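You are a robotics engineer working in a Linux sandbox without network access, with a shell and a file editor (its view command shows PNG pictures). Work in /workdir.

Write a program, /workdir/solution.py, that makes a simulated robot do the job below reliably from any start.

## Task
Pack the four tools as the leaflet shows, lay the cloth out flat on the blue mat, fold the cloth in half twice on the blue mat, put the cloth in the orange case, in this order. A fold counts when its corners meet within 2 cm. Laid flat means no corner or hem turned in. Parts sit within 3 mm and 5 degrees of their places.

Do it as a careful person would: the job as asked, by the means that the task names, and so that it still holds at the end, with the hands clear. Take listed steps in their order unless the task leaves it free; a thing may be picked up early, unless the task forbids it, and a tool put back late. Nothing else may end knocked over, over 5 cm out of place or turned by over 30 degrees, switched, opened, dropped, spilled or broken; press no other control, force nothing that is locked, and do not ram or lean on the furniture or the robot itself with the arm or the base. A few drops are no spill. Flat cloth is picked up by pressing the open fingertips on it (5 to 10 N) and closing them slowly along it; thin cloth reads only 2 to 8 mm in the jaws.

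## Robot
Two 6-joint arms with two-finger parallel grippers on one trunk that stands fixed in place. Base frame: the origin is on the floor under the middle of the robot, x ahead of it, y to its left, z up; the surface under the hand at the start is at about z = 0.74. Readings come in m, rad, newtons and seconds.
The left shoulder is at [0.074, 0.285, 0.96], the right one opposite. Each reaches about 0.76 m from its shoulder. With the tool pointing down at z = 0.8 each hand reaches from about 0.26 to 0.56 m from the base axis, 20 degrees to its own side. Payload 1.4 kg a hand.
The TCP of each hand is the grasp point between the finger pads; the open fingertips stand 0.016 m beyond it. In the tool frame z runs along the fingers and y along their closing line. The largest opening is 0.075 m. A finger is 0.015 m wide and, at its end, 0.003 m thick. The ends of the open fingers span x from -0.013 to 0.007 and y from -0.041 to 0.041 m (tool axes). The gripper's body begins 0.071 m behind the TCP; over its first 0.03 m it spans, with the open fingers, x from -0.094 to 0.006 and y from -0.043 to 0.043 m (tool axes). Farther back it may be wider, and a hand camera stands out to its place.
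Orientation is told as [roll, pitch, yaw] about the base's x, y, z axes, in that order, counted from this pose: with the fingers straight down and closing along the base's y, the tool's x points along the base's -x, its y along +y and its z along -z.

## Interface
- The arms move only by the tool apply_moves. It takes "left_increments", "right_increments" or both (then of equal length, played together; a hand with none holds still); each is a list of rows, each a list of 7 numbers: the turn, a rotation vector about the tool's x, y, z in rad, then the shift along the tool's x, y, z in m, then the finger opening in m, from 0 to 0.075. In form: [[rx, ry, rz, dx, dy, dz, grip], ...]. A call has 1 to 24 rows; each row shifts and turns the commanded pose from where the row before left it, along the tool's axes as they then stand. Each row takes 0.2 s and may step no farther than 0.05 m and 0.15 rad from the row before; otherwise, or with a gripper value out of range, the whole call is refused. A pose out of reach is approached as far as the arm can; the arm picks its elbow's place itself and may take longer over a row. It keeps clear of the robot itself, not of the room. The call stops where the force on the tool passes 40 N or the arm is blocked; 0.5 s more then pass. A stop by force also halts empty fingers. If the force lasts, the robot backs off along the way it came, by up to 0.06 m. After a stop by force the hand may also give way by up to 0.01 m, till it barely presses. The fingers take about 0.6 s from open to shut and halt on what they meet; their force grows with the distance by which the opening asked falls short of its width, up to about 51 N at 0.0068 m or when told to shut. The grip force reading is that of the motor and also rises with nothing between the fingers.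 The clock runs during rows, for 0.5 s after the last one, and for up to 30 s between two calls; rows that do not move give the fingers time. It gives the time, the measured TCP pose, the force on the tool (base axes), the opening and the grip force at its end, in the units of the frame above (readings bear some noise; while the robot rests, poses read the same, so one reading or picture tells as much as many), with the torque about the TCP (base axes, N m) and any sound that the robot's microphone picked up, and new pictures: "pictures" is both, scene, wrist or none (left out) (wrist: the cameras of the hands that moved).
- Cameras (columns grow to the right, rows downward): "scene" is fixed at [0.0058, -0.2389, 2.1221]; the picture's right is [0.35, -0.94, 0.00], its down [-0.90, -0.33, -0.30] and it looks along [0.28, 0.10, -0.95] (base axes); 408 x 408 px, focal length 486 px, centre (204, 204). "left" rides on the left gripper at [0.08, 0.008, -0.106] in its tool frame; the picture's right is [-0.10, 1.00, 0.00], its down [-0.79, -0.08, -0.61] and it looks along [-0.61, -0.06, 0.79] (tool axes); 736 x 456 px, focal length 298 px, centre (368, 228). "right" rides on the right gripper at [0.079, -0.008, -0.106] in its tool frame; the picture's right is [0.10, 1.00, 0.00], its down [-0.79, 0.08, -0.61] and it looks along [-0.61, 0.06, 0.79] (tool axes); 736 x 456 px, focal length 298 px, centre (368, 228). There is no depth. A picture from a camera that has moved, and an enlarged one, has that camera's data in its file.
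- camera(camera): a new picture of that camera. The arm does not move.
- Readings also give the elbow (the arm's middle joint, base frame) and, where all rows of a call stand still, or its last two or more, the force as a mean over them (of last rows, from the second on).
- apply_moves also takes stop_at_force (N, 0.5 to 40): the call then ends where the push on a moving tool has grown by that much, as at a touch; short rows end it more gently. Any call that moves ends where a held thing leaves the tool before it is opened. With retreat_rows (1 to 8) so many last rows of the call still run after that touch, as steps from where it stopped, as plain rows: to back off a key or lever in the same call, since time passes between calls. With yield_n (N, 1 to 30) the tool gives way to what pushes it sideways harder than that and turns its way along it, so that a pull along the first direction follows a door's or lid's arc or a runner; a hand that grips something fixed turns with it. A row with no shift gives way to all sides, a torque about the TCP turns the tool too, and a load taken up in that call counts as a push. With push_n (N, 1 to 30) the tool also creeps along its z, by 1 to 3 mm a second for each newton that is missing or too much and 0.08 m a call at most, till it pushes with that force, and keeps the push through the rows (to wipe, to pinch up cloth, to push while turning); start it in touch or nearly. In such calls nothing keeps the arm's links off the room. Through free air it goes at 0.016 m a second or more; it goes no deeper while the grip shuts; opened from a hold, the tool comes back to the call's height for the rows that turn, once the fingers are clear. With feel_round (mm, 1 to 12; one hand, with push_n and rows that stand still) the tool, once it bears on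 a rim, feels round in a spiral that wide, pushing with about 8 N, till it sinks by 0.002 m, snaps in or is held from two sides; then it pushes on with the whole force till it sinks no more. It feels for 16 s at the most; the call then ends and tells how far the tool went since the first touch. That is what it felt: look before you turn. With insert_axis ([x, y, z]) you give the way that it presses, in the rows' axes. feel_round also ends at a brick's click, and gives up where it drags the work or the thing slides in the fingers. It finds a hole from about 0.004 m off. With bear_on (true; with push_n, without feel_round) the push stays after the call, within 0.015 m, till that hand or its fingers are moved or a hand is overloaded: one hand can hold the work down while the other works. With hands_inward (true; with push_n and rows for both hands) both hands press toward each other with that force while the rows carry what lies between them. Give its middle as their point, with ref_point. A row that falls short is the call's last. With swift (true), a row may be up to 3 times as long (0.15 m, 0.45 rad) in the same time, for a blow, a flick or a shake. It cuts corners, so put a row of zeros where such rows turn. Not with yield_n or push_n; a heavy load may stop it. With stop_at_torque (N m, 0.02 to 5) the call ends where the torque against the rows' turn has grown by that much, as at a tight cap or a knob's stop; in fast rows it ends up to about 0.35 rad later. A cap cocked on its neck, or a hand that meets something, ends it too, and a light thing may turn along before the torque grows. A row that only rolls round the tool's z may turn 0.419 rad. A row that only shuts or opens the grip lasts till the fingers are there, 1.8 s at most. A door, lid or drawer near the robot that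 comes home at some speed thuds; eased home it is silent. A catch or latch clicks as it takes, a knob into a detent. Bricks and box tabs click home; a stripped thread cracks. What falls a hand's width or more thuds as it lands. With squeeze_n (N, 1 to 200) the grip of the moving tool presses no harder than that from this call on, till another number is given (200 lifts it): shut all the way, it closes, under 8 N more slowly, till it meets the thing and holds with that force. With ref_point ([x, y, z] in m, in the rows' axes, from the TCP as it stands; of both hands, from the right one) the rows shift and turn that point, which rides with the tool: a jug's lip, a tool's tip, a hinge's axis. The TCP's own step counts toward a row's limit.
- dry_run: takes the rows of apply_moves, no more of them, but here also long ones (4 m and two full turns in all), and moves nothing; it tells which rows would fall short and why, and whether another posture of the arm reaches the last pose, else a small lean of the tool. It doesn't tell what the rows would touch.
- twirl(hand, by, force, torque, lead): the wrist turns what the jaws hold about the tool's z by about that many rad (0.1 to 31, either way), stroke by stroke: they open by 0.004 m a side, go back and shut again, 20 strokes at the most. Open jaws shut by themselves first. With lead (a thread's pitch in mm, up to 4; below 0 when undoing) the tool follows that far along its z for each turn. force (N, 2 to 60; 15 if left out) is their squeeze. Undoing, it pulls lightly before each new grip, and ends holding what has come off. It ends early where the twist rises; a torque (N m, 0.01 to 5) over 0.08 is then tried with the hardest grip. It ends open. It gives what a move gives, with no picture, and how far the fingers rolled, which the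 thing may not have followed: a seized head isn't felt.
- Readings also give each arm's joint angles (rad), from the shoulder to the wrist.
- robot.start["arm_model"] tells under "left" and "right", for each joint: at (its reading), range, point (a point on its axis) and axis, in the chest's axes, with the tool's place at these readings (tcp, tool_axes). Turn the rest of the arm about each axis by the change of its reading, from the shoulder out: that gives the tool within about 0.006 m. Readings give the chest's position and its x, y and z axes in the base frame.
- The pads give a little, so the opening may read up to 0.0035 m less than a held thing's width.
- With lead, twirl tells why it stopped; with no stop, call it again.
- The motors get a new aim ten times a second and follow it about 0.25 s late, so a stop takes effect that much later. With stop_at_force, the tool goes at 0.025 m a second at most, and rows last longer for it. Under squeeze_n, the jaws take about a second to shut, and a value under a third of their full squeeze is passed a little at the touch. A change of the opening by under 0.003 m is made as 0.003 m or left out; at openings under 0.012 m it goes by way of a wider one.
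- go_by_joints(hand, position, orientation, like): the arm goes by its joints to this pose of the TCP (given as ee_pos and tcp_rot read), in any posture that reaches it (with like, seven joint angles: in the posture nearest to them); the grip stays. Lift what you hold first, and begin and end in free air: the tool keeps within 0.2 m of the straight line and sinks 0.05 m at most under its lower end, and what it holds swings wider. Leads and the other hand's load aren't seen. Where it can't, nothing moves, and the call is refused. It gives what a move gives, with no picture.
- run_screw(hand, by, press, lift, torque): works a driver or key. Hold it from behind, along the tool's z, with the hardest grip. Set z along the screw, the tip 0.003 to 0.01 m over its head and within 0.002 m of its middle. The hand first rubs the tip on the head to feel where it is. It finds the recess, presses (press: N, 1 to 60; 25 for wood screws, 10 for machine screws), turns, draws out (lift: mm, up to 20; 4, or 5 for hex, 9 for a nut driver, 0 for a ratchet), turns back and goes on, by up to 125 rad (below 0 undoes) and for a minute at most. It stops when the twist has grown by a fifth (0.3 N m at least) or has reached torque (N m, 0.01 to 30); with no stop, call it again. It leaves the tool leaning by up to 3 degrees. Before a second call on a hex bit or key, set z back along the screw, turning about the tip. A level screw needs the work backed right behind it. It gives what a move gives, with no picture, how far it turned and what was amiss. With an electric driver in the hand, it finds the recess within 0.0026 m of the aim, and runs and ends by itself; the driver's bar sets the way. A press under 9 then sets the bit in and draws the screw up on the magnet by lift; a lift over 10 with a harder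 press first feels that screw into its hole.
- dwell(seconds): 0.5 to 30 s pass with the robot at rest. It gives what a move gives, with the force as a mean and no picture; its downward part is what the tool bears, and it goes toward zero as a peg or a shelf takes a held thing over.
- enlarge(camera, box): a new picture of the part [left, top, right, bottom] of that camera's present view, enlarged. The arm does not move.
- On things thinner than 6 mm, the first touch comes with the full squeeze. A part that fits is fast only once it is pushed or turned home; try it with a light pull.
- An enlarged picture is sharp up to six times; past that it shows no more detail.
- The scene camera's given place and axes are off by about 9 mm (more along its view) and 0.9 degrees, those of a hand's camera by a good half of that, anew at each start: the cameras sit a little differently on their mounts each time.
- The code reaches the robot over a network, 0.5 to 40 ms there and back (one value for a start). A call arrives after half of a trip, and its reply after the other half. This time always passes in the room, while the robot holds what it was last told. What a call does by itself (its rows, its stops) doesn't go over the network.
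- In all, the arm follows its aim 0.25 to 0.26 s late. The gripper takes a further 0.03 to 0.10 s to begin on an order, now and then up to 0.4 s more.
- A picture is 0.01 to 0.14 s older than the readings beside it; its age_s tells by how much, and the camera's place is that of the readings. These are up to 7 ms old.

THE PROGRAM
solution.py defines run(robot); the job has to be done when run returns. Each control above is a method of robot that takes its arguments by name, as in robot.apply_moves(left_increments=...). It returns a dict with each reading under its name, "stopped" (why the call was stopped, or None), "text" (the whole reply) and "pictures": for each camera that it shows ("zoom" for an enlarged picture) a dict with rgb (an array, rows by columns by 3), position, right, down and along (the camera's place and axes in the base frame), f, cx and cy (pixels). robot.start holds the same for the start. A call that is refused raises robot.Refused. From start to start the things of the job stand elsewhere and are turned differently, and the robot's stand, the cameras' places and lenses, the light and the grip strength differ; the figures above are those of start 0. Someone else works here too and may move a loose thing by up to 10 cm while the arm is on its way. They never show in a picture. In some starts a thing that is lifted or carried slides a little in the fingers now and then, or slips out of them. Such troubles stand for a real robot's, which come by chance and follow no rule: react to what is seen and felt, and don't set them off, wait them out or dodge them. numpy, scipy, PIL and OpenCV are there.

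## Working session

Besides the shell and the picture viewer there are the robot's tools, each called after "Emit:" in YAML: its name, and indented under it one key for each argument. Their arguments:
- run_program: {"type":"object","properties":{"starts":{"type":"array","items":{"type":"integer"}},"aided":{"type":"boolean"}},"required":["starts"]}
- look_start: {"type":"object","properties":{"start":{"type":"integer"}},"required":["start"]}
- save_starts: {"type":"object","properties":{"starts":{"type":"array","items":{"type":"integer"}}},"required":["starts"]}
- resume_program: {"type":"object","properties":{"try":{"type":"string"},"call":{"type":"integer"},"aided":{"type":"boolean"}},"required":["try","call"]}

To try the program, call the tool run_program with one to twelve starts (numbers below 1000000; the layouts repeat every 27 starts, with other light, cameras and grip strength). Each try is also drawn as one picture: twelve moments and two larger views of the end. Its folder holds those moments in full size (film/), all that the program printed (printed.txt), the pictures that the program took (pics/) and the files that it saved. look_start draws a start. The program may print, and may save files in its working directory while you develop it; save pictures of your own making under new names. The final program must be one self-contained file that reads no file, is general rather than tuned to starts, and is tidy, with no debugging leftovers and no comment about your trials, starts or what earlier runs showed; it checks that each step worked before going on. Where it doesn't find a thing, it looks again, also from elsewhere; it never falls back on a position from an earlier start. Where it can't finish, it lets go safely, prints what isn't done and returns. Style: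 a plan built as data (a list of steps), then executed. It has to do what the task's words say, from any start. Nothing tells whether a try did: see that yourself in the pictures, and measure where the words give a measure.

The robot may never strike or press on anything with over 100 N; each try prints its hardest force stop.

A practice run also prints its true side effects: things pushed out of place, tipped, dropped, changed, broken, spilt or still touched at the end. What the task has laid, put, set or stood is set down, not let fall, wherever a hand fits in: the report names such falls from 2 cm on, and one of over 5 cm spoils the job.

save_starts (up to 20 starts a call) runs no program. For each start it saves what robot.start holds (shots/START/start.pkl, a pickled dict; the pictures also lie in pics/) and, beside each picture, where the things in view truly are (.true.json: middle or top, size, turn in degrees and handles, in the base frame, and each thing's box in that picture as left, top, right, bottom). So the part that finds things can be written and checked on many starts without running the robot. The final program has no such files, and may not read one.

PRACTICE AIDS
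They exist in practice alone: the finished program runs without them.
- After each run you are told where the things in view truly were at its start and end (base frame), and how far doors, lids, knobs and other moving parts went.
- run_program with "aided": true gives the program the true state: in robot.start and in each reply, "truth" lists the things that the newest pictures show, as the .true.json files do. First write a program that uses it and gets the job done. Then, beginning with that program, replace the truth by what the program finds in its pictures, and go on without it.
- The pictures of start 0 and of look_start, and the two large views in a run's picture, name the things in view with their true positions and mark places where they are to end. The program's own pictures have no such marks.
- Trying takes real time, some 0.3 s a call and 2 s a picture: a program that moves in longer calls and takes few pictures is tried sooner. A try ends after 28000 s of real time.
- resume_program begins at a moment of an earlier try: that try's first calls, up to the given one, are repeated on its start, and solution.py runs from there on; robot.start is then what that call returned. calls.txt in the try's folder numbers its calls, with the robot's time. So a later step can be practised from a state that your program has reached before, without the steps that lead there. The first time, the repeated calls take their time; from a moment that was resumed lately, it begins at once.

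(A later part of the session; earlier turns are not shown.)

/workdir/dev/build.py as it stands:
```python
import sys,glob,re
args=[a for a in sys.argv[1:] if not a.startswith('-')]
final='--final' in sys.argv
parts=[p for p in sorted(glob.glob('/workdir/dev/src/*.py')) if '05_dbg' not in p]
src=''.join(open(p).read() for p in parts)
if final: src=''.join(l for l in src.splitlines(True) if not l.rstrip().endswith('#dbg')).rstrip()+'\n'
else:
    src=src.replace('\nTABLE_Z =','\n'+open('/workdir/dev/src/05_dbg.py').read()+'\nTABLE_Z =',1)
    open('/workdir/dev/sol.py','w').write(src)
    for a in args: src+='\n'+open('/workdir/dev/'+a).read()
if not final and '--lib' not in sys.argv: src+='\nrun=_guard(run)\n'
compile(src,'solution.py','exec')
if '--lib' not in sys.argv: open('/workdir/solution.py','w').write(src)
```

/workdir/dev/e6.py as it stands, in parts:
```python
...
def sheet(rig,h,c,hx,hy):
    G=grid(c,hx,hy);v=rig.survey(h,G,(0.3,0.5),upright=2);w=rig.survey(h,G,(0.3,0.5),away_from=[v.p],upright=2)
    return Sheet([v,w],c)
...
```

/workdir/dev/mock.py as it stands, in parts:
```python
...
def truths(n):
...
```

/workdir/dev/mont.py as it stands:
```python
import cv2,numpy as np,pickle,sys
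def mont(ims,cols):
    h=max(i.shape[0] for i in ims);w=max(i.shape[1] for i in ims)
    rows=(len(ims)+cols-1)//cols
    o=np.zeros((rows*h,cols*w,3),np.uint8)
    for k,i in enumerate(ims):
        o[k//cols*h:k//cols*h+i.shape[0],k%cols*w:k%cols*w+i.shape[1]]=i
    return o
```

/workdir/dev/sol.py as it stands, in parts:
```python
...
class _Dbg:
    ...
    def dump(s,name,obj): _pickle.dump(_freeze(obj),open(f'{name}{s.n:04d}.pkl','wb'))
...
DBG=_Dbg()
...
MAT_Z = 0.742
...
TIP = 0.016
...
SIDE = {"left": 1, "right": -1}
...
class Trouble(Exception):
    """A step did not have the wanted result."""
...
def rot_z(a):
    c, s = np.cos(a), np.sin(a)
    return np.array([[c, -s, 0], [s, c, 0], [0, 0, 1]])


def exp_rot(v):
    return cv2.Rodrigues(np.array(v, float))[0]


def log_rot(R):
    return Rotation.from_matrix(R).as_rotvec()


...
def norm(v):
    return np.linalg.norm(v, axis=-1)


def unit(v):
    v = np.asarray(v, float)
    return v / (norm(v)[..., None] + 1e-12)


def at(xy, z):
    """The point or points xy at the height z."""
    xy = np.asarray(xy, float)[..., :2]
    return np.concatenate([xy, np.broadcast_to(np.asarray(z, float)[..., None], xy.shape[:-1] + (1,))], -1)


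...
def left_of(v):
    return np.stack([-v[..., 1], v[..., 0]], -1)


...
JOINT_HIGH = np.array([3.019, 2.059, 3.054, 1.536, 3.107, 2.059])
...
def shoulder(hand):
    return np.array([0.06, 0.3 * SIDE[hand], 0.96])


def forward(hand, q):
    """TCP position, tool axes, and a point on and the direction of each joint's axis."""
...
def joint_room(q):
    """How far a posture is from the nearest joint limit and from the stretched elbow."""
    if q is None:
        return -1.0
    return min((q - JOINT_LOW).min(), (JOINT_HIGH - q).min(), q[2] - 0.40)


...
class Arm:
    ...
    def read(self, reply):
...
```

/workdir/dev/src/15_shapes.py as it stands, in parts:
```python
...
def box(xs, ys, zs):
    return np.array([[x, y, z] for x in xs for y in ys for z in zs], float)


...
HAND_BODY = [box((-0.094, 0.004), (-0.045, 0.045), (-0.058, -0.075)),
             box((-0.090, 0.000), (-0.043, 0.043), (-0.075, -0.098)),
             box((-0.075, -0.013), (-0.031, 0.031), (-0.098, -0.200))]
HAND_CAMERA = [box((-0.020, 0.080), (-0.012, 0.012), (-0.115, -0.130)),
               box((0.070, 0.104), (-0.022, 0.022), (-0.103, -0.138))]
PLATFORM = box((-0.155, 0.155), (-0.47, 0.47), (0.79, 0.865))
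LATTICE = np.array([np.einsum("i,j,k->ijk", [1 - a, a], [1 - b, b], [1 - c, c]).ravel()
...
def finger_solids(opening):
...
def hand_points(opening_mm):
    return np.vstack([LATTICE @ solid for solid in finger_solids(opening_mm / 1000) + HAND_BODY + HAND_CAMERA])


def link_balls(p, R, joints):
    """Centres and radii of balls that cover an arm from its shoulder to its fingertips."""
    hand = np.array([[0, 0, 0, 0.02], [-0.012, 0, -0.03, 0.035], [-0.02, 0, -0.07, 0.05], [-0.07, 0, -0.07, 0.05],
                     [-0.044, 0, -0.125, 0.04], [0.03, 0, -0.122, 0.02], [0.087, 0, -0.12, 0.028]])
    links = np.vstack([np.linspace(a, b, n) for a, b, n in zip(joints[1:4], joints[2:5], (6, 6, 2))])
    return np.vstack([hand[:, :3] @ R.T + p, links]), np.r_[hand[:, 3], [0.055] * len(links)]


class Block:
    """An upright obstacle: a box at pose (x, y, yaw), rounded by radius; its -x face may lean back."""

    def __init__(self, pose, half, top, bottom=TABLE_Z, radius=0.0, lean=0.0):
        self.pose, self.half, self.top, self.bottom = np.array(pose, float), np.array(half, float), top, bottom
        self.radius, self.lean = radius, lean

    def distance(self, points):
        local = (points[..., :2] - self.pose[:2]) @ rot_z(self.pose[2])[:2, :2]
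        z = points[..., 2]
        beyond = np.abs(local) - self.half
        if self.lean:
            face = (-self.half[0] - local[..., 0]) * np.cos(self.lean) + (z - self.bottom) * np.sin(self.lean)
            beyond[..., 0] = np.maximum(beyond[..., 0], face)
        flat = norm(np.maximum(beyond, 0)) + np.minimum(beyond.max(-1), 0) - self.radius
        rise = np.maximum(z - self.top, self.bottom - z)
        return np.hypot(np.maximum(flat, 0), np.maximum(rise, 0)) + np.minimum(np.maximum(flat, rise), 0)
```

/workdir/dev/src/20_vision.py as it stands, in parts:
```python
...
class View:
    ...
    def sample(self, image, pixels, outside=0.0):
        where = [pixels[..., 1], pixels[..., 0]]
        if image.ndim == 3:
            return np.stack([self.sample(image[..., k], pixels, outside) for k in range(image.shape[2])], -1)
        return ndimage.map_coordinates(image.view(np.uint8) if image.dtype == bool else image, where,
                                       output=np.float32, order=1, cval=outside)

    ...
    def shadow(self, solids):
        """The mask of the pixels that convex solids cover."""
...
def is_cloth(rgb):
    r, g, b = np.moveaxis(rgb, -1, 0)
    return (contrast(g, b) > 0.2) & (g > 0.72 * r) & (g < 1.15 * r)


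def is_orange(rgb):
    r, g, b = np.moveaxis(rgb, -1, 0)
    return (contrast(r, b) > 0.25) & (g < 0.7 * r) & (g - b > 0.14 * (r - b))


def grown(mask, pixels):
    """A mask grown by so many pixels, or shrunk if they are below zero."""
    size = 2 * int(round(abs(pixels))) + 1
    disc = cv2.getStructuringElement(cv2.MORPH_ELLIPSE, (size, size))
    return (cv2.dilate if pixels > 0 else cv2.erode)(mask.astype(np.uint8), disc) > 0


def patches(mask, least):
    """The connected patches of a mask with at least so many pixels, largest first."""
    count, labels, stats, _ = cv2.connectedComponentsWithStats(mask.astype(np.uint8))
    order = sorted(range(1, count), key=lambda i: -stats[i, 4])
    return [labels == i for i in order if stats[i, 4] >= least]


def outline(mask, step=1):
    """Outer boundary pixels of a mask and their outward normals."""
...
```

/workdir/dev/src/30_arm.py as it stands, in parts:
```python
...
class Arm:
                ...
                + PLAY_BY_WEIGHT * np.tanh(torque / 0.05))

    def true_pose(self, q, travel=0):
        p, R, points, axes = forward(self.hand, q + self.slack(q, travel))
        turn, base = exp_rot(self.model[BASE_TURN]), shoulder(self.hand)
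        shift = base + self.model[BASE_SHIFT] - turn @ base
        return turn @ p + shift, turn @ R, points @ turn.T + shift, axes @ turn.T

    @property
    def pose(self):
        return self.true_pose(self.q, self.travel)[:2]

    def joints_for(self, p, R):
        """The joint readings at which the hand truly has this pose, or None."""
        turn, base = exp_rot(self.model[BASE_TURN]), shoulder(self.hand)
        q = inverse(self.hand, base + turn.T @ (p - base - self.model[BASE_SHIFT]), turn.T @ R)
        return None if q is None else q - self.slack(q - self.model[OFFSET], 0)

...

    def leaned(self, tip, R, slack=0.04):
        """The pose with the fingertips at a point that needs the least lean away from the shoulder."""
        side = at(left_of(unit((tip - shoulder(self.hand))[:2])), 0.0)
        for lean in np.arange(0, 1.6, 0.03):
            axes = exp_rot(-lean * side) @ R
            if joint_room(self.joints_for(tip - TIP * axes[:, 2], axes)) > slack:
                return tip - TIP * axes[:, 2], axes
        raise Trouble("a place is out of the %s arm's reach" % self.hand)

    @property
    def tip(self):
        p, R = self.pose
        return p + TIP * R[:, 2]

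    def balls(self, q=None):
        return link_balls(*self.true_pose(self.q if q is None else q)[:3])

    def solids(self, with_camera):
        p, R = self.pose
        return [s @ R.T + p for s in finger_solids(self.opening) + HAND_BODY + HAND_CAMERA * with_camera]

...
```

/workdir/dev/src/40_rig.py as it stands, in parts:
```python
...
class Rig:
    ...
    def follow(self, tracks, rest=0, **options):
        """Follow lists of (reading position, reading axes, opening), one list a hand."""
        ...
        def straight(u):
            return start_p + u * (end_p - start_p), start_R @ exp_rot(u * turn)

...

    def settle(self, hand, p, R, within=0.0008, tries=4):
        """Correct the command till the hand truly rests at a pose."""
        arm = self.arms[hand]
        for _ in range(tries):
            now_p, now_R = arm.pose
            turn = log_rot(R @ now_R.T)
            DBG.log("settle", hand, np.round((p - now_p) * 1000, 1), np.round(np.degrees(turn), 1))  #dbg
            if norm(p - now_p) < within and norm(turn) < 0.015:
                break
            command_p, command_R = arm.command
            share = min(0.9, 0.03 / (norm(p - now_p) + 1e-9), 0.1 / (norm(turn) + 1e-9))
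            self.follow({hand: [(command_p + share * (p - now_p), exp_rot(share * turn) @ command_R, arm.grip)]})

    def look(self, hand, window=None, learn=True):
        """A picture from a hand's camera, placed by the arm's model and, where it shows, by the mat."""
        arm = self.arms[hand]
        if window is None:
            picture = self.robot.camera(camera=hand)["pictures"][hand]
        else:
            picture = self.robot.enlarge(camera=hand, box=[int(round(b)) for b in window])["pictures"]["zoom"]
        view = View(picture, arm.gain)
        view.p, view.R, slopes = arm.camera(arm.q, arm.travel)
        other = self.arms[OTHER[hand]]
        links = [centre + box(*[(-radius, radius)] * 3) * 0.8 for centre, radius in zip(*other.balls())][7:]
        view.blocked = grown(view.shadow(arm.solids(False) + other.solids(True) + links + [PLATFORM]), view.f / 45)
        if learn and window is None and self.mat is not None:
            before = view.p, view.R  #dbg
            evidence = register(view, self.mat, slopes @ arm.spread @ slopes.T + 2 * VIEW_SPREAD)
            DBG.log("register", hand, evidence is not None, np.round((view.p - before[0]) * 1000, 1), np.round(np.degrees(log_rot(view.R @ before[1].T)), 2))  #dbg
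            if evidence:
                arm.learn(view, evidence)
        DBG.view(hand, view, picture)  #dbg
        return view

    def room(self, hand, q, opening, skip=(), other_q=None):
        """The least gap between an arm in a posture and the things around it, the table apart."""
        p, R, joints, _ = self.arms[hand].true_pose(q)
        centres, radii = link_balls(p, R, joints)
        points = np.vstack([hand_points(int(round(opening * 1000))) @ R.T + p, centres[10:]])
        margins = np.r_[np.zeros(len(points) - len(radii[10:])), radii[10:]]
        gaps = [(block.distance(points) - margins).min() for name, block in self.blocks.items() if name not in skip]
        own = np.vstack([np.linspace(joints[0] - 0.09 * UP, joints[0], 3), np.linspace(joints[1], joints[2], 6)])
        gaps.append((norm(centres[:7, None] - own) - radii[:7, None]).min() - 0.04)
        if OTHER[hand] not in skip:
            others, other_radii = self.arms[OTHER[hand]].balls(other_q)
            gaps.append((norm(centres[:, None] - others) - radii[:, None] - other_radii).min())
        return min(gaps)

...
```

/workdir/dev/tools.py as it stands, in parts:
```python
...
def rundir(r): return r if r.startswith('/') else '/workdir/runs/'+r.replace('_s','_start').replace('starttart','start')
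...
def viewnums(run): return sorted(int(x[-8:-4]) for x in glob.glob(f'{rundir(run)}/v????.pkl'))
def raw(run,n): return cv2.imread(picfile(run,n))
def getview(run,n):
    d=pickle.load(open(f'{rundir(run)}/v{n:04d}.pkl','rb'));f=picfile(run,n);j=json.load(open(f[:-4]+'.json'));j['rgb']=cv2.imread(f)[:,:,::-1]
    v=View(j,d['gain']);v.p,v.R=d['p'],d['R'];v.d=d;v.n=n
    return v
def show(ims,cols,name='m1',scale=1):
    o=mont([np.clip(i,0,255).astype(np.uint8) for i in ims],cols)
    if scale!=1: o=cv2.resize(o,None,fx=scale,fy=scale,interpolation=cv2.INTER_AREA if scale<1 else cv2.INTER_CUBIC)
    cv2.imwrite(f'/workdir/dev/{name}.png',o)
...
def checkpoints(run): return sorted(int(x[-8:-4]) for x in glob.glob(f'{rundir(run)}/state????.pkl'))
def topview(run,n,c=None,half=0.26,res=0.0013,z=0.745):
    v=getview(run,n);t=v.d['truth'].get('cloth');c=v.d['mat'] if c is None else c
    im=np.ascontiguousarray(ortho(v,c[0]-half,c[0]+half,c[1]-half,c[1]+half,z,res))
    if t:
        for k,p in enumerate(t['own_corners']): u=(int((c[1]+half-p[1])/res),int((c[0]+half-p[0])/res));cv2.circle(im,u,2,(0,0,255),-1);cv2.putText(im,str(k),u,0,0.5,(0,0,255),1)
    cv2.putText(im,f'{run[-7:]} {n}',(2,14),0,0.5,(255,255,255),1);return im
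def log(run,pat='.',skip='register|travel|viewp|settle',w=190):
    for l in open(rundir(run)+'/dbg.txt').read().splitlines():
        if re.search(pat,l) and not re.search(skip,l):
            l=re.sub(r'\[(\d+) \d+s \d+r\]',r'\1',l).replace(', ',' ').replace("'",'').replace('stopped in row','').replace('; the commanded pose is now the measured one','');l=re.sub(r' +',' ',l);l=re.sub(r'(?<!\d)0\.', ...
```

```bash
cd /workdir/dev; cat > q1.py <<'E'
from tools import *
r='016_start21';log(r,'pinch|lifted|!!')
print(open(rundir(r)+'/dbg.txt').read()[-200:])
ns=viewnums(r);show([raw(r,n) for n in ns],4,scale=0.6)
E
python q1.py
```

```text
85 pinch l .036 8 6 {} tilt 0 [-1.4 .2 1.1] [ .3 -.2 -.3] 8.0 stops 0 -> 1.2 OPEN .0086
86 pinch r .036 8 6 {} tilt 0 [-1.3 -1.9 -.1] [-.4 -.1 .5] 7.9 stops 0 -> -.2 OPEN .0
88 lifted [.0016 .0]
97 pinch l .024 8 6 {} tilt 0 [-.7 2.2 1.1] [. .1 .1] 8.1 stops 0 -> .9 OPEN .0019
98 pinch r .024 8 6 {} tilt 0 [-1.8 -2.1 .6] [-.4 . .2] 8.0 stops 0 -> .4 OPEN .0011
100 !! STOP 2 (left hand): the held thing left the tool
100 lifted [.0 .0008]
107 pinch l .036 8 1 {} tilt 0 [-.4 -1. 1.1] [-. -.3 . ] 8.8 stops 0 -> 1.0 OPEN .0019
107 pinch r .036 8 1 {} tilt 0 [-3.3 2. .2] [-.6 -. -.2] 8.3 stops 0 -> .1 OPEN .0
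108 lifted [.0019 .0]
115 pinch l .036 8 1 {squeeze_n: 6} tilt 0 [-1.8 -1.9 1.2] [ .1 -.2 -. ] 7.9 stops 0 -> 1.2 OPEN .0022
115 pinch r .036 8 1 {squeeze_n: 6} tilt 0 [-2.5 -.1 .2] [-.4 .1 . ] 8.8 stops 0 -> .1 OPEN .0119
116 lifted [.0019 .0016]
123 pinch l .036 4 6 {squeeze_n: 200} tilt 0 [1.2 .7 1.7] [-.1 -.2 -. ] 3.9 stops 0 -> 1.9 OPEN .0
123 pinch r .036 4 6 {squeeze_n: 200} tilt 0 [-.9 -1.1 .1] [-.5 -.1 .4] 4.0 stops 0 -> -.3 OPEN .0
124 lifted [.0 .0]
131 pinch l .036 13 6 {} tilt 0 [-1.8 -1.9 .7] [ .6 -.1 . ] 12.3 stops 0 -> 1.0 OPEN .0081
131 pinch r .036 13 6 {} tilt 0 [-4.2 2.4 -.2] [-.5 -.3 -. ] 12.4 stops 0 -> -.5 OPEN .0016
132 !! STOP 3 (right hand): the held thing left the tool
132 lifted [.0016 .0]
139 pinch l .046 8 6 {} tilt 0 [-1.2 -2.4 1.6] [ .2 -.5 .2] 8.3 stops 0 -> 1.1 OPEN .0065
139 pinch r .046 8 6 {} tilt 0 [-2.7 1.2 .2] [-.3 -.1 -.1] 7.0 stops 0 -> .0 OPEN .0019
140 lifted [.0062 .0019]
147 pinch l .024 8 1 {squeeze_n: 6} tilt 0 [1. .7 1.4] [-. -.2 -. ] 8.9 stops 0 -> 1.4 OPEN .0008
147 pinch r .024 8 1 {squeeze_n: 6} tilt 0 [-2.3 -.8 -.5] [-.5 -.1 .2] 6.7 stops 0 -> -.5 OPEN .0
148 !! STOP 2 (left hand): the held thing left the tool
148 lifted [.0 .0]
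155 pinch l .03 8 6 {squeeze_n: 200} tilt 20 [ .2 -1.6 3.3] [-.1 .1 .2] 9.7 stops 0 -> 3.3 OPEN .0051
155 pinch r .03 8 6 {squeeze_n: 200} tilt 20 [-2.5 -1.1 1.6] [-.4 .5 -.1] 7.1 stops 0 -> 1.6 OPEN .0
156 lifted [.0016 .0]
163 pinch l .016 8 6 {} tilt 0 [-1. .5 1.2] [ .2 -.1 -.2] 6.1 stops 0 -> 1.3 OPEN .0019
163 pinch r .016 8 6 {} tilt 0 [-1.3 -2.1 .5] [-.6 -.1 .1] 5.8 stops 0 -> -.0 OPEN .0016
164 lifted [.0019 .0016]
171 !! STOP 4 (left hand): the held thing left the tool
173 pinch l .03 8 2 {} tilt 0 [-.6 .7 1.4] [ .2 -.2 -.1] 8.2 stops 1 -> 1.3 OPEN .0016
173 pinch r .03 8 2 {} tilt 0 [-.2 -1.4 .7] [-.1 -.2 .1] 8.8 stops 1 -> .4 OPEN .0
174 lifted [.0016 .0]
181 pinch l .03 8 6 {} tilt 0 [-.4 -1.7 1.4] [-.1 -.5 .2] 7.8 stops 0 -> 1.6 OPEN .0062
181 pinch r .03 8 6 {} tilt 0 [-3.7 .9 -.3] [-.7 -.5 . ] 7.6 stops 0 -> -.8 OPEN .0
182 lifted [.0019 .0]
189 pinch l .03 8 14 {} tilt 0 [ .7 -3.2 1.2] [-. -.6 .1] 7.9 stops 0 -> 1.2 OPEN .0019
189 pinch r .03 8 14 {} tilt 0 [-3.4 2. .1] [-.4 -.5 -.2] 6.3 stops 0 -> -.1 OPEN .0019
190 lifted [.0019 .0019]
197 pinch l .03 8 6 {} tilt 0 [ 1.1 -.2 1.3] [-.3 -.5 -.1] 7.5 stops 0 -> 1.3 OPEN .0011
197 pinch r .03 8 6 {} tilt 0 [-.6 -1.3 -.1] [-.5 -.3 -. ] 6.4 stops 0 -> -.6 OPEN .0
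198 lifted [.0014 .0]
.2  1.3] [-0.3 -0.5 -0.1] 7.5 stops 0 -> 1.3 OPEN 0.0011
[197 298s 545r] pinch r 0.03 8 6 {} tilt 0 [-0.6 -1.3 -0.1] [-0.5 -0.3 -0. ] 6.4 stops 0 -> -0.6 OPEN 0.0
[198 299s 548r] lifted [0.0014, 0.0]
```

View /workdir/dev/m1.png

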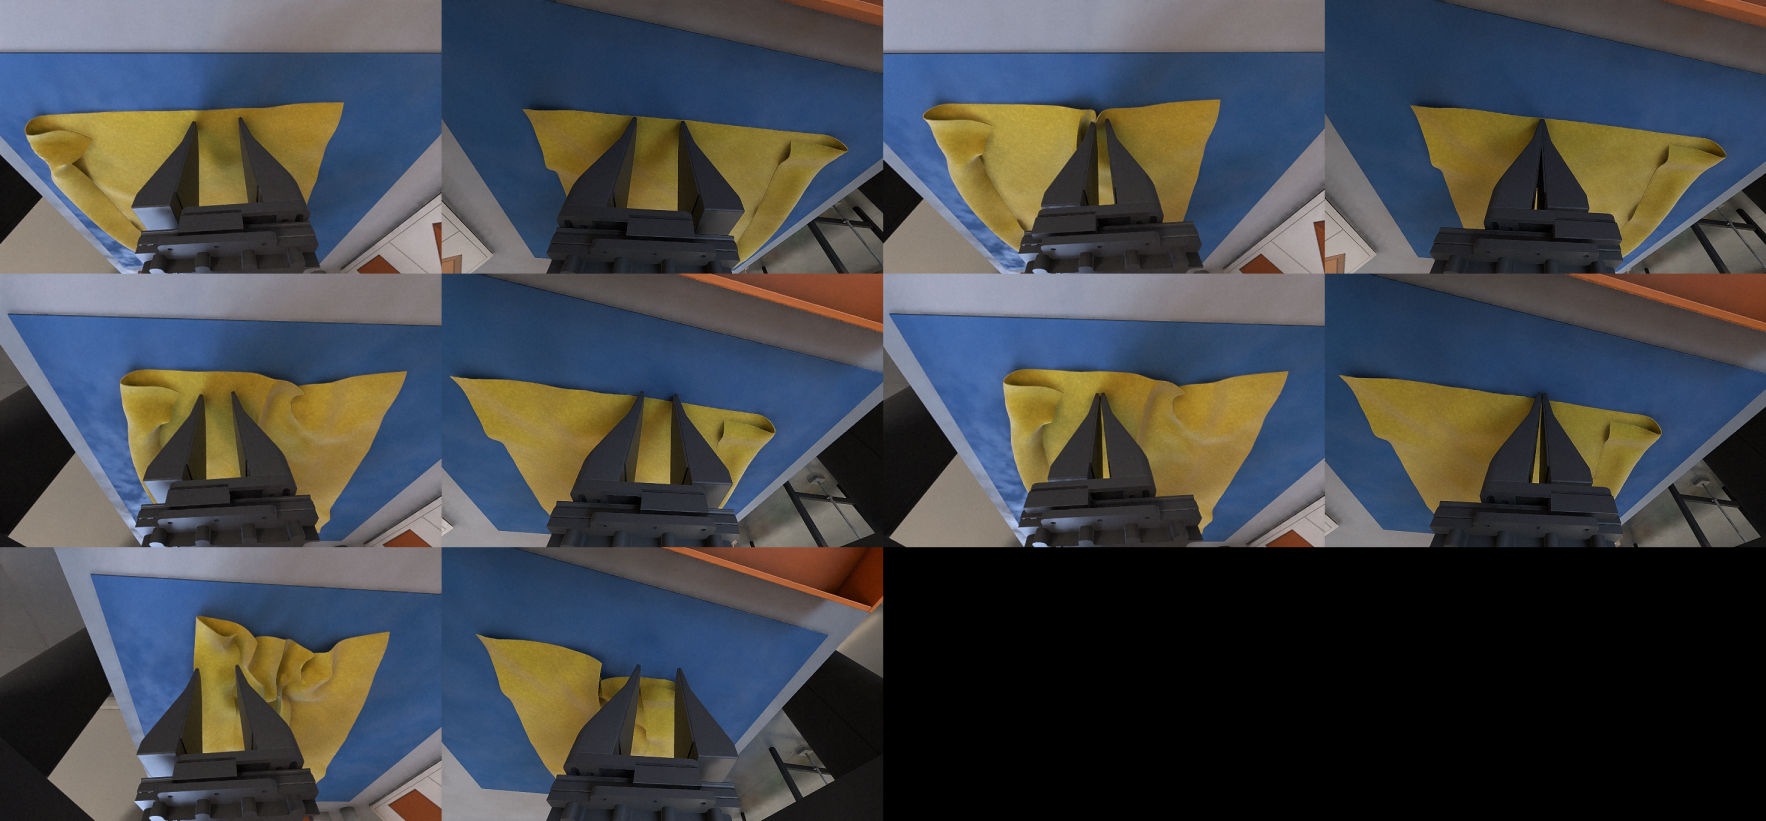

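```bash
cd /workdir/dev; python - <<'E'
import json,glob,numpy as np
from mock import truths
for n in range(27):
    T=truths(n);m=T['blue mat']['top']
    print(n,m[:2],[ (k.split()[-1][:2],round(T[k]['centre'][0],2),round(T[k]['centre'][1],2)) for k in T if k in('screen spray','module puller','dusting brush','pocket torch','cloth')])
E
```

```text
0 [0.41, 0.01] [('sp', 0.67, -0.35), ('pu', 0.57, -0.47), ('br', 0.67, -0.4), ('to', 0.65, -0.28), ('cl', 0.4, 0.34)]
1 [0.41, 0.06] [('sp', 0.66, -0.24), ('pu', 0.58, -0.35), ('br', 0.63, -0.41), ('to', 0.66, -0.37), ('cl', 0.43, 0.39)]
2 [0.41, 0.06] [('sp', 0.63, -0.19), ('pu', 0.44, -0.44), ('br', 0.7, -0.35), ('to', 0.63, -0.3), ('cl', 0.46, 0.43)]
3 [0.36, 0.11] [('sp', 0.68, -0.38), ('pu', 0.41, -0.42), ('br', 0.53, -0.39), ('to', 0.65, -0.13), ('cl', 0.4, 0.46)]
4 [0.41, -0.04] [('sp', 0.43, -0.58), ('pu', 0.6, -0.43), ('br', 0.64, -0.23), ('to', 0.66, -0.34), ('cl', 0.38, 0.28)]
5 [0.36, 0.11] [('sp', 0.62, -0.27), ('pu', 0.52, -0.38), ('br', 0.58, -0.12), ('to', 0.52, -0.13), ('cl', 0.31, 0.45)]
6 [0.41, 0.01] [('sp', 0.57, -0.49), ('pu', 0.75, -0.35), ('br', 0.6, -0.42), ('to', 0.38, -0.49), ('cl', 0.39, 0.4)]
7 [0.36, 0.06] [('sp', 0.72, -0.2), ('pu', 0.56, -0.44), ('br', 0.51, -0.34), ('to', 0.53, -0.18), ('cl', 0.39, 0.4)]
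8 [0.36, -0.04] [('sp', 0.55, -0.5), ('pu', 0.62, -0.41), ('br', 0.58, -0.35), ('to', 0.56, -0.27), ('cl', 0.34, 0.31)]
9 [0.36, 0.11] [('sp', 0.58, -0.28), ('pu', 0.43, -0.4), ('br', 0.71, -0.21), ('to', 0.6, -0.18), ('cl', 0.37, 0.47)]
10 [0.41, -0.04] [('sp', 0.64, -0.46), ('pu', 0.58, -0.54), ('br', 0.59, -0.29), ('to', 0.56, -0.46), ('cl', 0.39, 0.31)]
11 [0.41, 0.11] [('sp', 0.57, -0.3), ('pu', 0.69, -0.24), ('br', 0.49, -0.42), ('to', 0.61, -0.35), ('cl', 0.45, 0.44)]
12 [0.36, 0.06] [('sp', 0.61, -0.46), ('pu', 0.69, -0.34), ('br', 0.59, -0.3), ('to', 0.55, -0.36), ('cl', 0.42, 0.41)]
13 [0.41, 0.01] [('sp', 0.72, -0.47), ('pu', 0.72, -0.38), ('br', 0.63, -0.17), ('to', 0.47, -0.49), ('cl', 0.38, 0.34)]
14 [0.36, 0.01] [('sp', 0.59, -0.23), ('pu', 0.61, -0.45), ('br', 0.4, -0.53), ('to', 0.52, -0.39), ('cl', 0.39, 0.34)]
15 [0.36, 0.01] [('sp', 0.41, -0.52), ('pu', 0.72, -0.38), ('br', 0.51, -0.4), ('to', 0.51, -0.23), ('cl', 0.39, 0.37)]
16 [0.41, 0.01] [('sp', 0.74, -0.29), ('pu', 0.64, -0.44), ('br', 0.45, -0.51), ('to', 0.63, -0.22), ('cl', 0.39, 0.34)]
17 [0.36, 0.06] [('sp', 0.67, -0.18), ('pu', 0.64, -0.46), ('br', 0.51, -0.17), ('to', 0.54, -0.48), ('cl', 0.3, 0.38)]
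18 [0.46, 0.06] [('sp', 0.69, -0.24), ('pu', 0.72, -0.45), ('br', 0.48, -0.44), ('to', 0.75, -0.26), ('cl', 0.52, 0.44)]
19 [0.36, -0.09] [('sp', 0.52, -0.31), ('pu', 0.67, -0.45), ('br', 0.63, -0.62), ('to', 0.62, -0.36), ('cl', 0.37, 0.29)]
20 [0.41, 0.01] [('sp', 0.66, -0.33), ('pu', 0.6, -0.42), ('to', 0.57, -0.36), ('cl', 0.43, 0.37)]
21 [0.46, 0.06] [('sp', 0.68, -0.19), ('pu', 0.77, -0.36), ('br', 0.51, -0.46), ('to', 0.72, -0.27), ('cl', 0.41, 0.41)]
22 [0.36, -0.09] [('sp', 0.53, -0.6), ('pu', 0.63, -0.55), ('br', 0.56, -0.46), ('to', 0.61, -0.4), ('cl', 0.33, 0.25)]
23 [0.36, 0.01] [('sp', 0.63, -0.36), ('pu', 0.42, -0.48), ('br', 0.63, -0.46), ('to', 0.56, -0.37), ('cl', 0.42, 0.35)]
24 [0.36, 0.06] [('sp', 0.55, -0.39), ('pu', 0.62, -0.24), ('br', 0.66, -0.35), ('to', 0.45, -0.48), ('cl', 0.37, 0.41)]
25 [0.36, -0.04] [('sp', 0.73, -0.4), ('pu', 0.54, -0.54), ('br', 0.58, -0.38), ('to', 0.6, -0.29), ('cl', 0.36, 0.32)]
26 [0.36, 0.01] [('sp', 0.53, -0.43), ('pu', 0.61, -0.28), ('br', 0.61, -0.47), ('to', 0.61, -0.41), ('cl', 0.44, 0.33)]
```

```bash
cd /workdir/dev; python - <<'E'
import re
def sub(f,a,b):
    s=open(f).read();assert s.count(a)==1,(f,a,s.count(a));open(f,'w').write(s.replace(a,b))
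s=open('src/15_shapes.py').read()
i=s.index('def link_balls');j=s.index('class Block')
s=s[:i]+'''def link_balls(p, R, joints):
    """Centres and radii of balls that cover an arm from its fingertips to its shoulder."""
    links = np.vstack([np.linspace(a, b, n) for a, b, n in zip(joints[1:4], joints[2:5], (6, 6, 2))])
    return np.vstack([HAND_BALLS[:, :3] @ R.T + p, links]), np.r_[HAND_BALLS[:, 3], [0.055] * 11, [0.045] * 3]


'''+s[j:]
s=s.replace('PLATFORM = box(','''HAND_BALLS = np.array([[0, 0, 0.002, 0.018], [-0.014, 0, -0.03, 0.03], [-0.044, 0, -0.125, 0.04],
                       [0.03, 0, -0.122, 0.02], [0.087, 0, -0.12, 0.028]]
                      + [[x, y, -0.075, 0.03] for x in (-0.072, -0.045, -0.016) for y in (-0.022, 0.022)])
PLATFORM = box(''')
open('src/15_shapes.py','w').write(s)
sub('src/40_rig.py','''        links = [centre + box(*[(-radius, radius)] * 3) * 0.8 for centre, radius in zip(*other.balls())][7:]
        view.blocked = grown(view.shadow(arm.solids(False) + other.solids(True) + links + [PLATFORM]), view.f / 45)''',
'''        links = [centre + box(*[(-radius, radius)] * 3) * 0.8 for centre, radius in zip(*other.balls())]
        solids = arm.solids(False) + other.solids(True) + links[len(HAND_BALLS):] + [PLATFORM]
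        view.blocked = grown(view.shadow(solids), view.f / 45)''')
sub('src/40_rig.py','''        points = np.vstack([hand_points(int(round(opening * 1000))) @ R.T + p, centres[10:]])
        margins = np.r_[np.zeros(len(points) - len(radii[10:])), radii[10:]]''',
'''        own_hand, links = slice(len(HAND_BALLS)), slice(len(HAND_BALLS) + 3, None)
        points = np.vstack([hand_points(int(round(opening * 1000))) @ R.T + p, centres[links]])
        margins = np.r_[np.zeros(len(points) - len(radii[links])), radii[links]]''')
sub('src/40_rig.py','(norm(centres[:7, None] - own) - radii[:7, None])','(norm(centres[own_hand, None] - own) - radii[own_hand, None])')
s=open('src/30_arm.py').read()
i=s.index('    def leaned');j=s.index('    @property\n    def tip')
s=s[:i]+'''    def leaned(self, tip, R, slack=0.04):
        """The reachable pose with the fingertips at a point that leans and rolls least from the axes R."""
        side = at(left_of(unit((tip - shoulder(self.hand))[:2])), 0.0)
        roll_limit = JOINT_HIGH[5] - slack - 0.02
        for lean in np.arange(0, 1.6, 0.03):
            axes = exp_rot(-lean * side) @ R
            for _ in range(4):
                q = self.joints_for(tip - TIP * axes[:, 2], axes)
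                if joint_room(q) > slack:
                    return tip - TIP * axes[:, 2], axes
                if q is None or abs(q[5]) < roll_limit:
                    break
                axes = axes @ rot_z(SIDE[self.hand] * (q[5] - np.sign(q[5]) * roll_limit))
        raise Trouble("a place is out of the %s arm's reach" % self.hand)

    @property
    def holds_cloth(self):
        return self.grip == 0 and self.opening > 0.0006

'''+s[j:]
open('src/30_arm.py','w').write(s)
sub('src/40_rig.py','''    def settle(self''','''    def trace(self, stops, step=0.035, **options):
        """Take hands through a list of stops, each like the goals of move, without halting between them."""
        tracks = {hand: [] for hand in stops[0]}
        last = {hand: (*self.arms[hand].command, self.arms[hand].grip) for hand in tracks}
        for stop in stops:
            ways, rows = {}, 1
            for hand, (p, R, grip) in stop.items():
                before = last[hand]
                last[hand] = (*forward(hand, self.arms[hand].joints_for(p, R))[:2], before[2] if grip is None else grip)
                shift, turn = last[hand][0] - before[0], log_rot(before[1].T @ last[hand][1])
                ways[hand] = before, shift, turn, last[hand][2] - before[2]
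                rows = max(rows, int(np.ceil(max(norm(shift) / step, norm(turn) / 0.14))))
            for hand, ((p, R, grip), shift, turn, widening) in ways.items():
                tracks[hand] += [(p + u * shift, R @ exp_rot(u * turn), grip + u * widening)
                                 for u in np.linspace(0, 1, rows + 1)[1:]]
        return self.follow(tracks, **options)

    def settle(self''')
E
cat > src/60_sheet.py <<'E'
# ------------------------------------------------------- the cloth's outline

CLOTH = 0.300


class Corner:
    """A convex point of the cloth's outline with the straight stretches that leave it."""

    def __init__(self, sheet, index):
        self.index, self.point = index, sheet.rim[index]
        arms = [sheet.walk(index, way, 0.045)[3:] for way in (1, -1)]
        self.ways = [unit(arm[len(arm) // 2:].mean(0) - arm[:len(arm) // 2].mean(0)) for arm in arms]
        self.angle = np.arccos(np.clip(self.ways[0] @ self.ways[1], -1, 1))
        self.inward = unit(unit(arms[0][8] - self.point) + unit(arms[1][8] - self.point))
        normals = left_of(np.array(self.ways))
        self.apex = np.linalg.lstsq(normals, [n @ arm.mean(0) for n, arm in zip(normals, arms)], rcond=0.05)[0]
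        self.bluntness = (self.point - self.apex) @ self.inward
        self.stretches = [sheet.stretch(index, way) for way in (1, -1)]
        self.lengths = [norm(stretch[-1] - stretch[0]) for stretch in self.stretches]

    @property
    def flaw(self):
        """Below one if it looks like a corner of the cloth that lies free."""
        return np.linalg.norm([(self.angle - np.pi / 2) / 0.4, max(self.bluntness - 0.003, 0) / 0.006,
                               max(0.06 - min(self.lengths), 0) / 0.03])


class Sheet:
    """The patch of the table that the cloth covers in all of some views; its rim runs anticlockwise."""

    CELL, RIM_STEP = 0.0015, 0.002
    ORIGIN, CELLS = np.array([0.15, -0.62]), (920, 420)

    def __init__(self, views, level=MAT_Z + 0.002):
        rows, columns = np.indices(self.CELLS)
        grid = at(self.ORIGIN + self.CELL * np.dstack([columns, rows]), level)
        cloth, self.bare = np.zeros(self.CELLS, bool), np.zeros(self.CELLS, bool)
        for view in views:
            pixels = view.pixels(grid)
            inside = ((pixels > 1) & (pixels < view.size - 2)).all(-1)
            pixels = pixels[inside]
            free, yellow = view.free(pixels), is_cloth(view.rgb)
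            cloth[inside] |= free & (view.sample(yellow, pixels) > 0.5)
            self.bare[inside] |= free & (view.sample(~yellow & ~is_yellowish(view.rgb), pixels) > 0.5)
        found = patches(grown(grown(cloth & ~self.bare, -1), 1), 0.002 / self.CELL ** 2)
        if not found:
            raise Trouble("the cloth is not in view")
        self.views, self.mask = views, ndimage.binary_fill_holes(found[0])
        self.area = self.mask.sum() * self.CELL ** 2
        self.hidden = self.spots(grown(self.mask, 3) & grown(~cloth & ~self.bare & ~self.mask, -1))
        rim = ndimage.gaussian_filter1d(outline(self.mask)[0][::-1] * self.CELL + self.ORIGIN, 1.2, 0, mode="wrap")
        run = np.r_[0, np.cumsum(norm(np.diff(rim, axis=0)))]
        self.rim = np.array([np.interp(np.arange(0, run[-1], self.RIM_STEP), run, x) for x in rim.T]).T
        self.middle = self.spots(self.mask).mean(0)
        DBG.dump("sheet", dict(rim=self.rim, views=[getattr(v, "n", 0) for v in views], hidden=self.hidden))  #dbg

    def spots(self, mask):
        return self.ORIGIN + self.CELL * np.argwhere(mask)[:, ::-1]

    def depth(self, points):
        """How far points lie inside the rim."""
        rim = self.rim.astype(np.float32)
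        return np.array([cv2.pointPolygonTest(rim, (float(x), float(y)), True) for x, y in points])

    def walk(self, index, way, length):
        return self.rim[(index + way * np.arange(int(length / self.RIM_STEP))) % len(self.rim)]

    def stretch(self, index, way):
        """The rim from a point on, for as long as it runs straight."""
        points = self.walk(index, way, 1.25 * CLOTH)
        offsets = points - points[0]
        chords = unit(offsets)
        strays = np.abs(np.tril(left_of(chords) @ offsets.T)).max(1)
        bent = np.flatnonzero(strays > 0.005 + 0.025 * norm(offsets))
        if not len(bent):
            return points
        last = np.abs(offsets[:bent[0]] @ left_of(chords[bent[0]])).argmax()
        return points[:max(last, bent[0] - 15, 2) + 1]

    def corners(self):
        back, ahead = (unit(np.roll(self.rim, k, 0) - self.rim) for k in (9, -9))
        turn = np.arctan2((left_of(-back) * ahead).sum(1), (-back * ahead).sum(1))
        peaks = (turn == ndimage.maximum_filter1d(turn, 21, mode="wrap")) & (turn > 0.6)
        return [Corner(self, index) for index in np.flatnonzero(peaks)]

    def frame(self):
        """The corners of the least rectangle around the rim, anticlockwise from the near right one."""
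        points = cv2.boxPoints(cv2.minAreaRect((self.rim * 1000).astype(np.float32))) / 1000.0
        offsets = points - points.mean(0)
        return points[np.argsort(np.arctan2(offsets[:, 1], offsets[:, 0]))]

    def differs(self, view, near, radius=0.06):
        """Whether a new view shows the cloth elsewhere around a spot."""
        points = near + box(*[np.linspace(-radius, radius, 25)] * 2, (0,))[:, :2]
        depth, pixels = self.depth(points), view.pixels(at(points, MAT_Z))
        inside = view.free(pixels) & (depth > 0.006)
        return (inside & (view.sample(is_cloth(view.rgb), pixels) < 0.5)).sum() > max(5, 0.2 * inside.sum())


E
python - <<'E'
s=open('/workdir/dev/src/20_vision.py').read()
s=s.replace('''def is_orange(rgb):''','''def is_yellowish(rgb):
    r, g, b = np.moveaxis(rgb, -1, 0)
    return (g > 1.5 * b) & (g > 0.6 * r)


def is_orange(rgb):''')
open('/workdir/dev/src/20_vision.py','w').write(s)
E
python build.py --lib
cat >> tools.py <<'E'
DBG.dump=lambda *a:None
DBG.log=lambda *a:None
def fullview(run,n):
    v=getview(run,n);d=v.d;h=d['hand'];sol=[]
    for k,((p,R),o) in d['poses'].items():
        sol+=[s@R.T+p for s in finger_solids(o)+HAND_BODY+HAND_CAMERA*(k!=h)]
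    v.blocked=grown(v.shadow(sol+[PLATFORM]),v.f/45);return v
def drawsheet(run,S,n,c=None,half=0.26,res=0.0019,corners=True):
    c=S.middle if c is None else c;im=topview(run,n,c,half,res)
    px=lambda p:np.round(np.c_[(c[1]+half-np.atleast_2d(p)[:,1])/res,(c[0]+half-np.atleast_2d(p)[:,0])/res]).astype(np.int32)
    cv2.polylines(im,[px(S.rim)],True,(0,0,0),1)
    for u in px(S.hidden) if len(S.hidden) else []: cv2.circle(im,tuple(u),1,(255,0,255))
    for k in S.corners() if corners else []:
        u=px(k.point)[0];good=k.flaw<1;cv2.circle(im,tuple(u),4,(0,255,0) if good else (255,255,255),1)
        if k.flaw<2: cv2.putText(im,f'{k.flaw:.1f}',tuple(u+[4,12]),0,0.4,(255,255,255),1)
        if good:
            for s in k.stretches: cv2.line(im,tuple(u),tuple(px(s[-1])[0]),(0,255,0),1)
    return im
E
cat > q1.py <<'E'
from tools import *
import time
ims=[]
for s in (2,3,9,16,21,23):
    r=f'012_start{s}';ns=viewnums(r);cp=checkpoints(r);row=[]
    for pair in [ns[:2]]+[[k for k in ns if k<=c][-2:] for c in cp]:
        V=[fullview(r,n) for n in pair];t=time.time();S=Sheet(V);S.corners();dt=time.time()-t
        row.append(drawsheet(r,S,pair[0]))
    ims.append(row)
print(dt)
show([ims[j][i] for i in range(4) for j in range(6)],6)
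E
python q1.py
```

```text
0.11012792587280273
```

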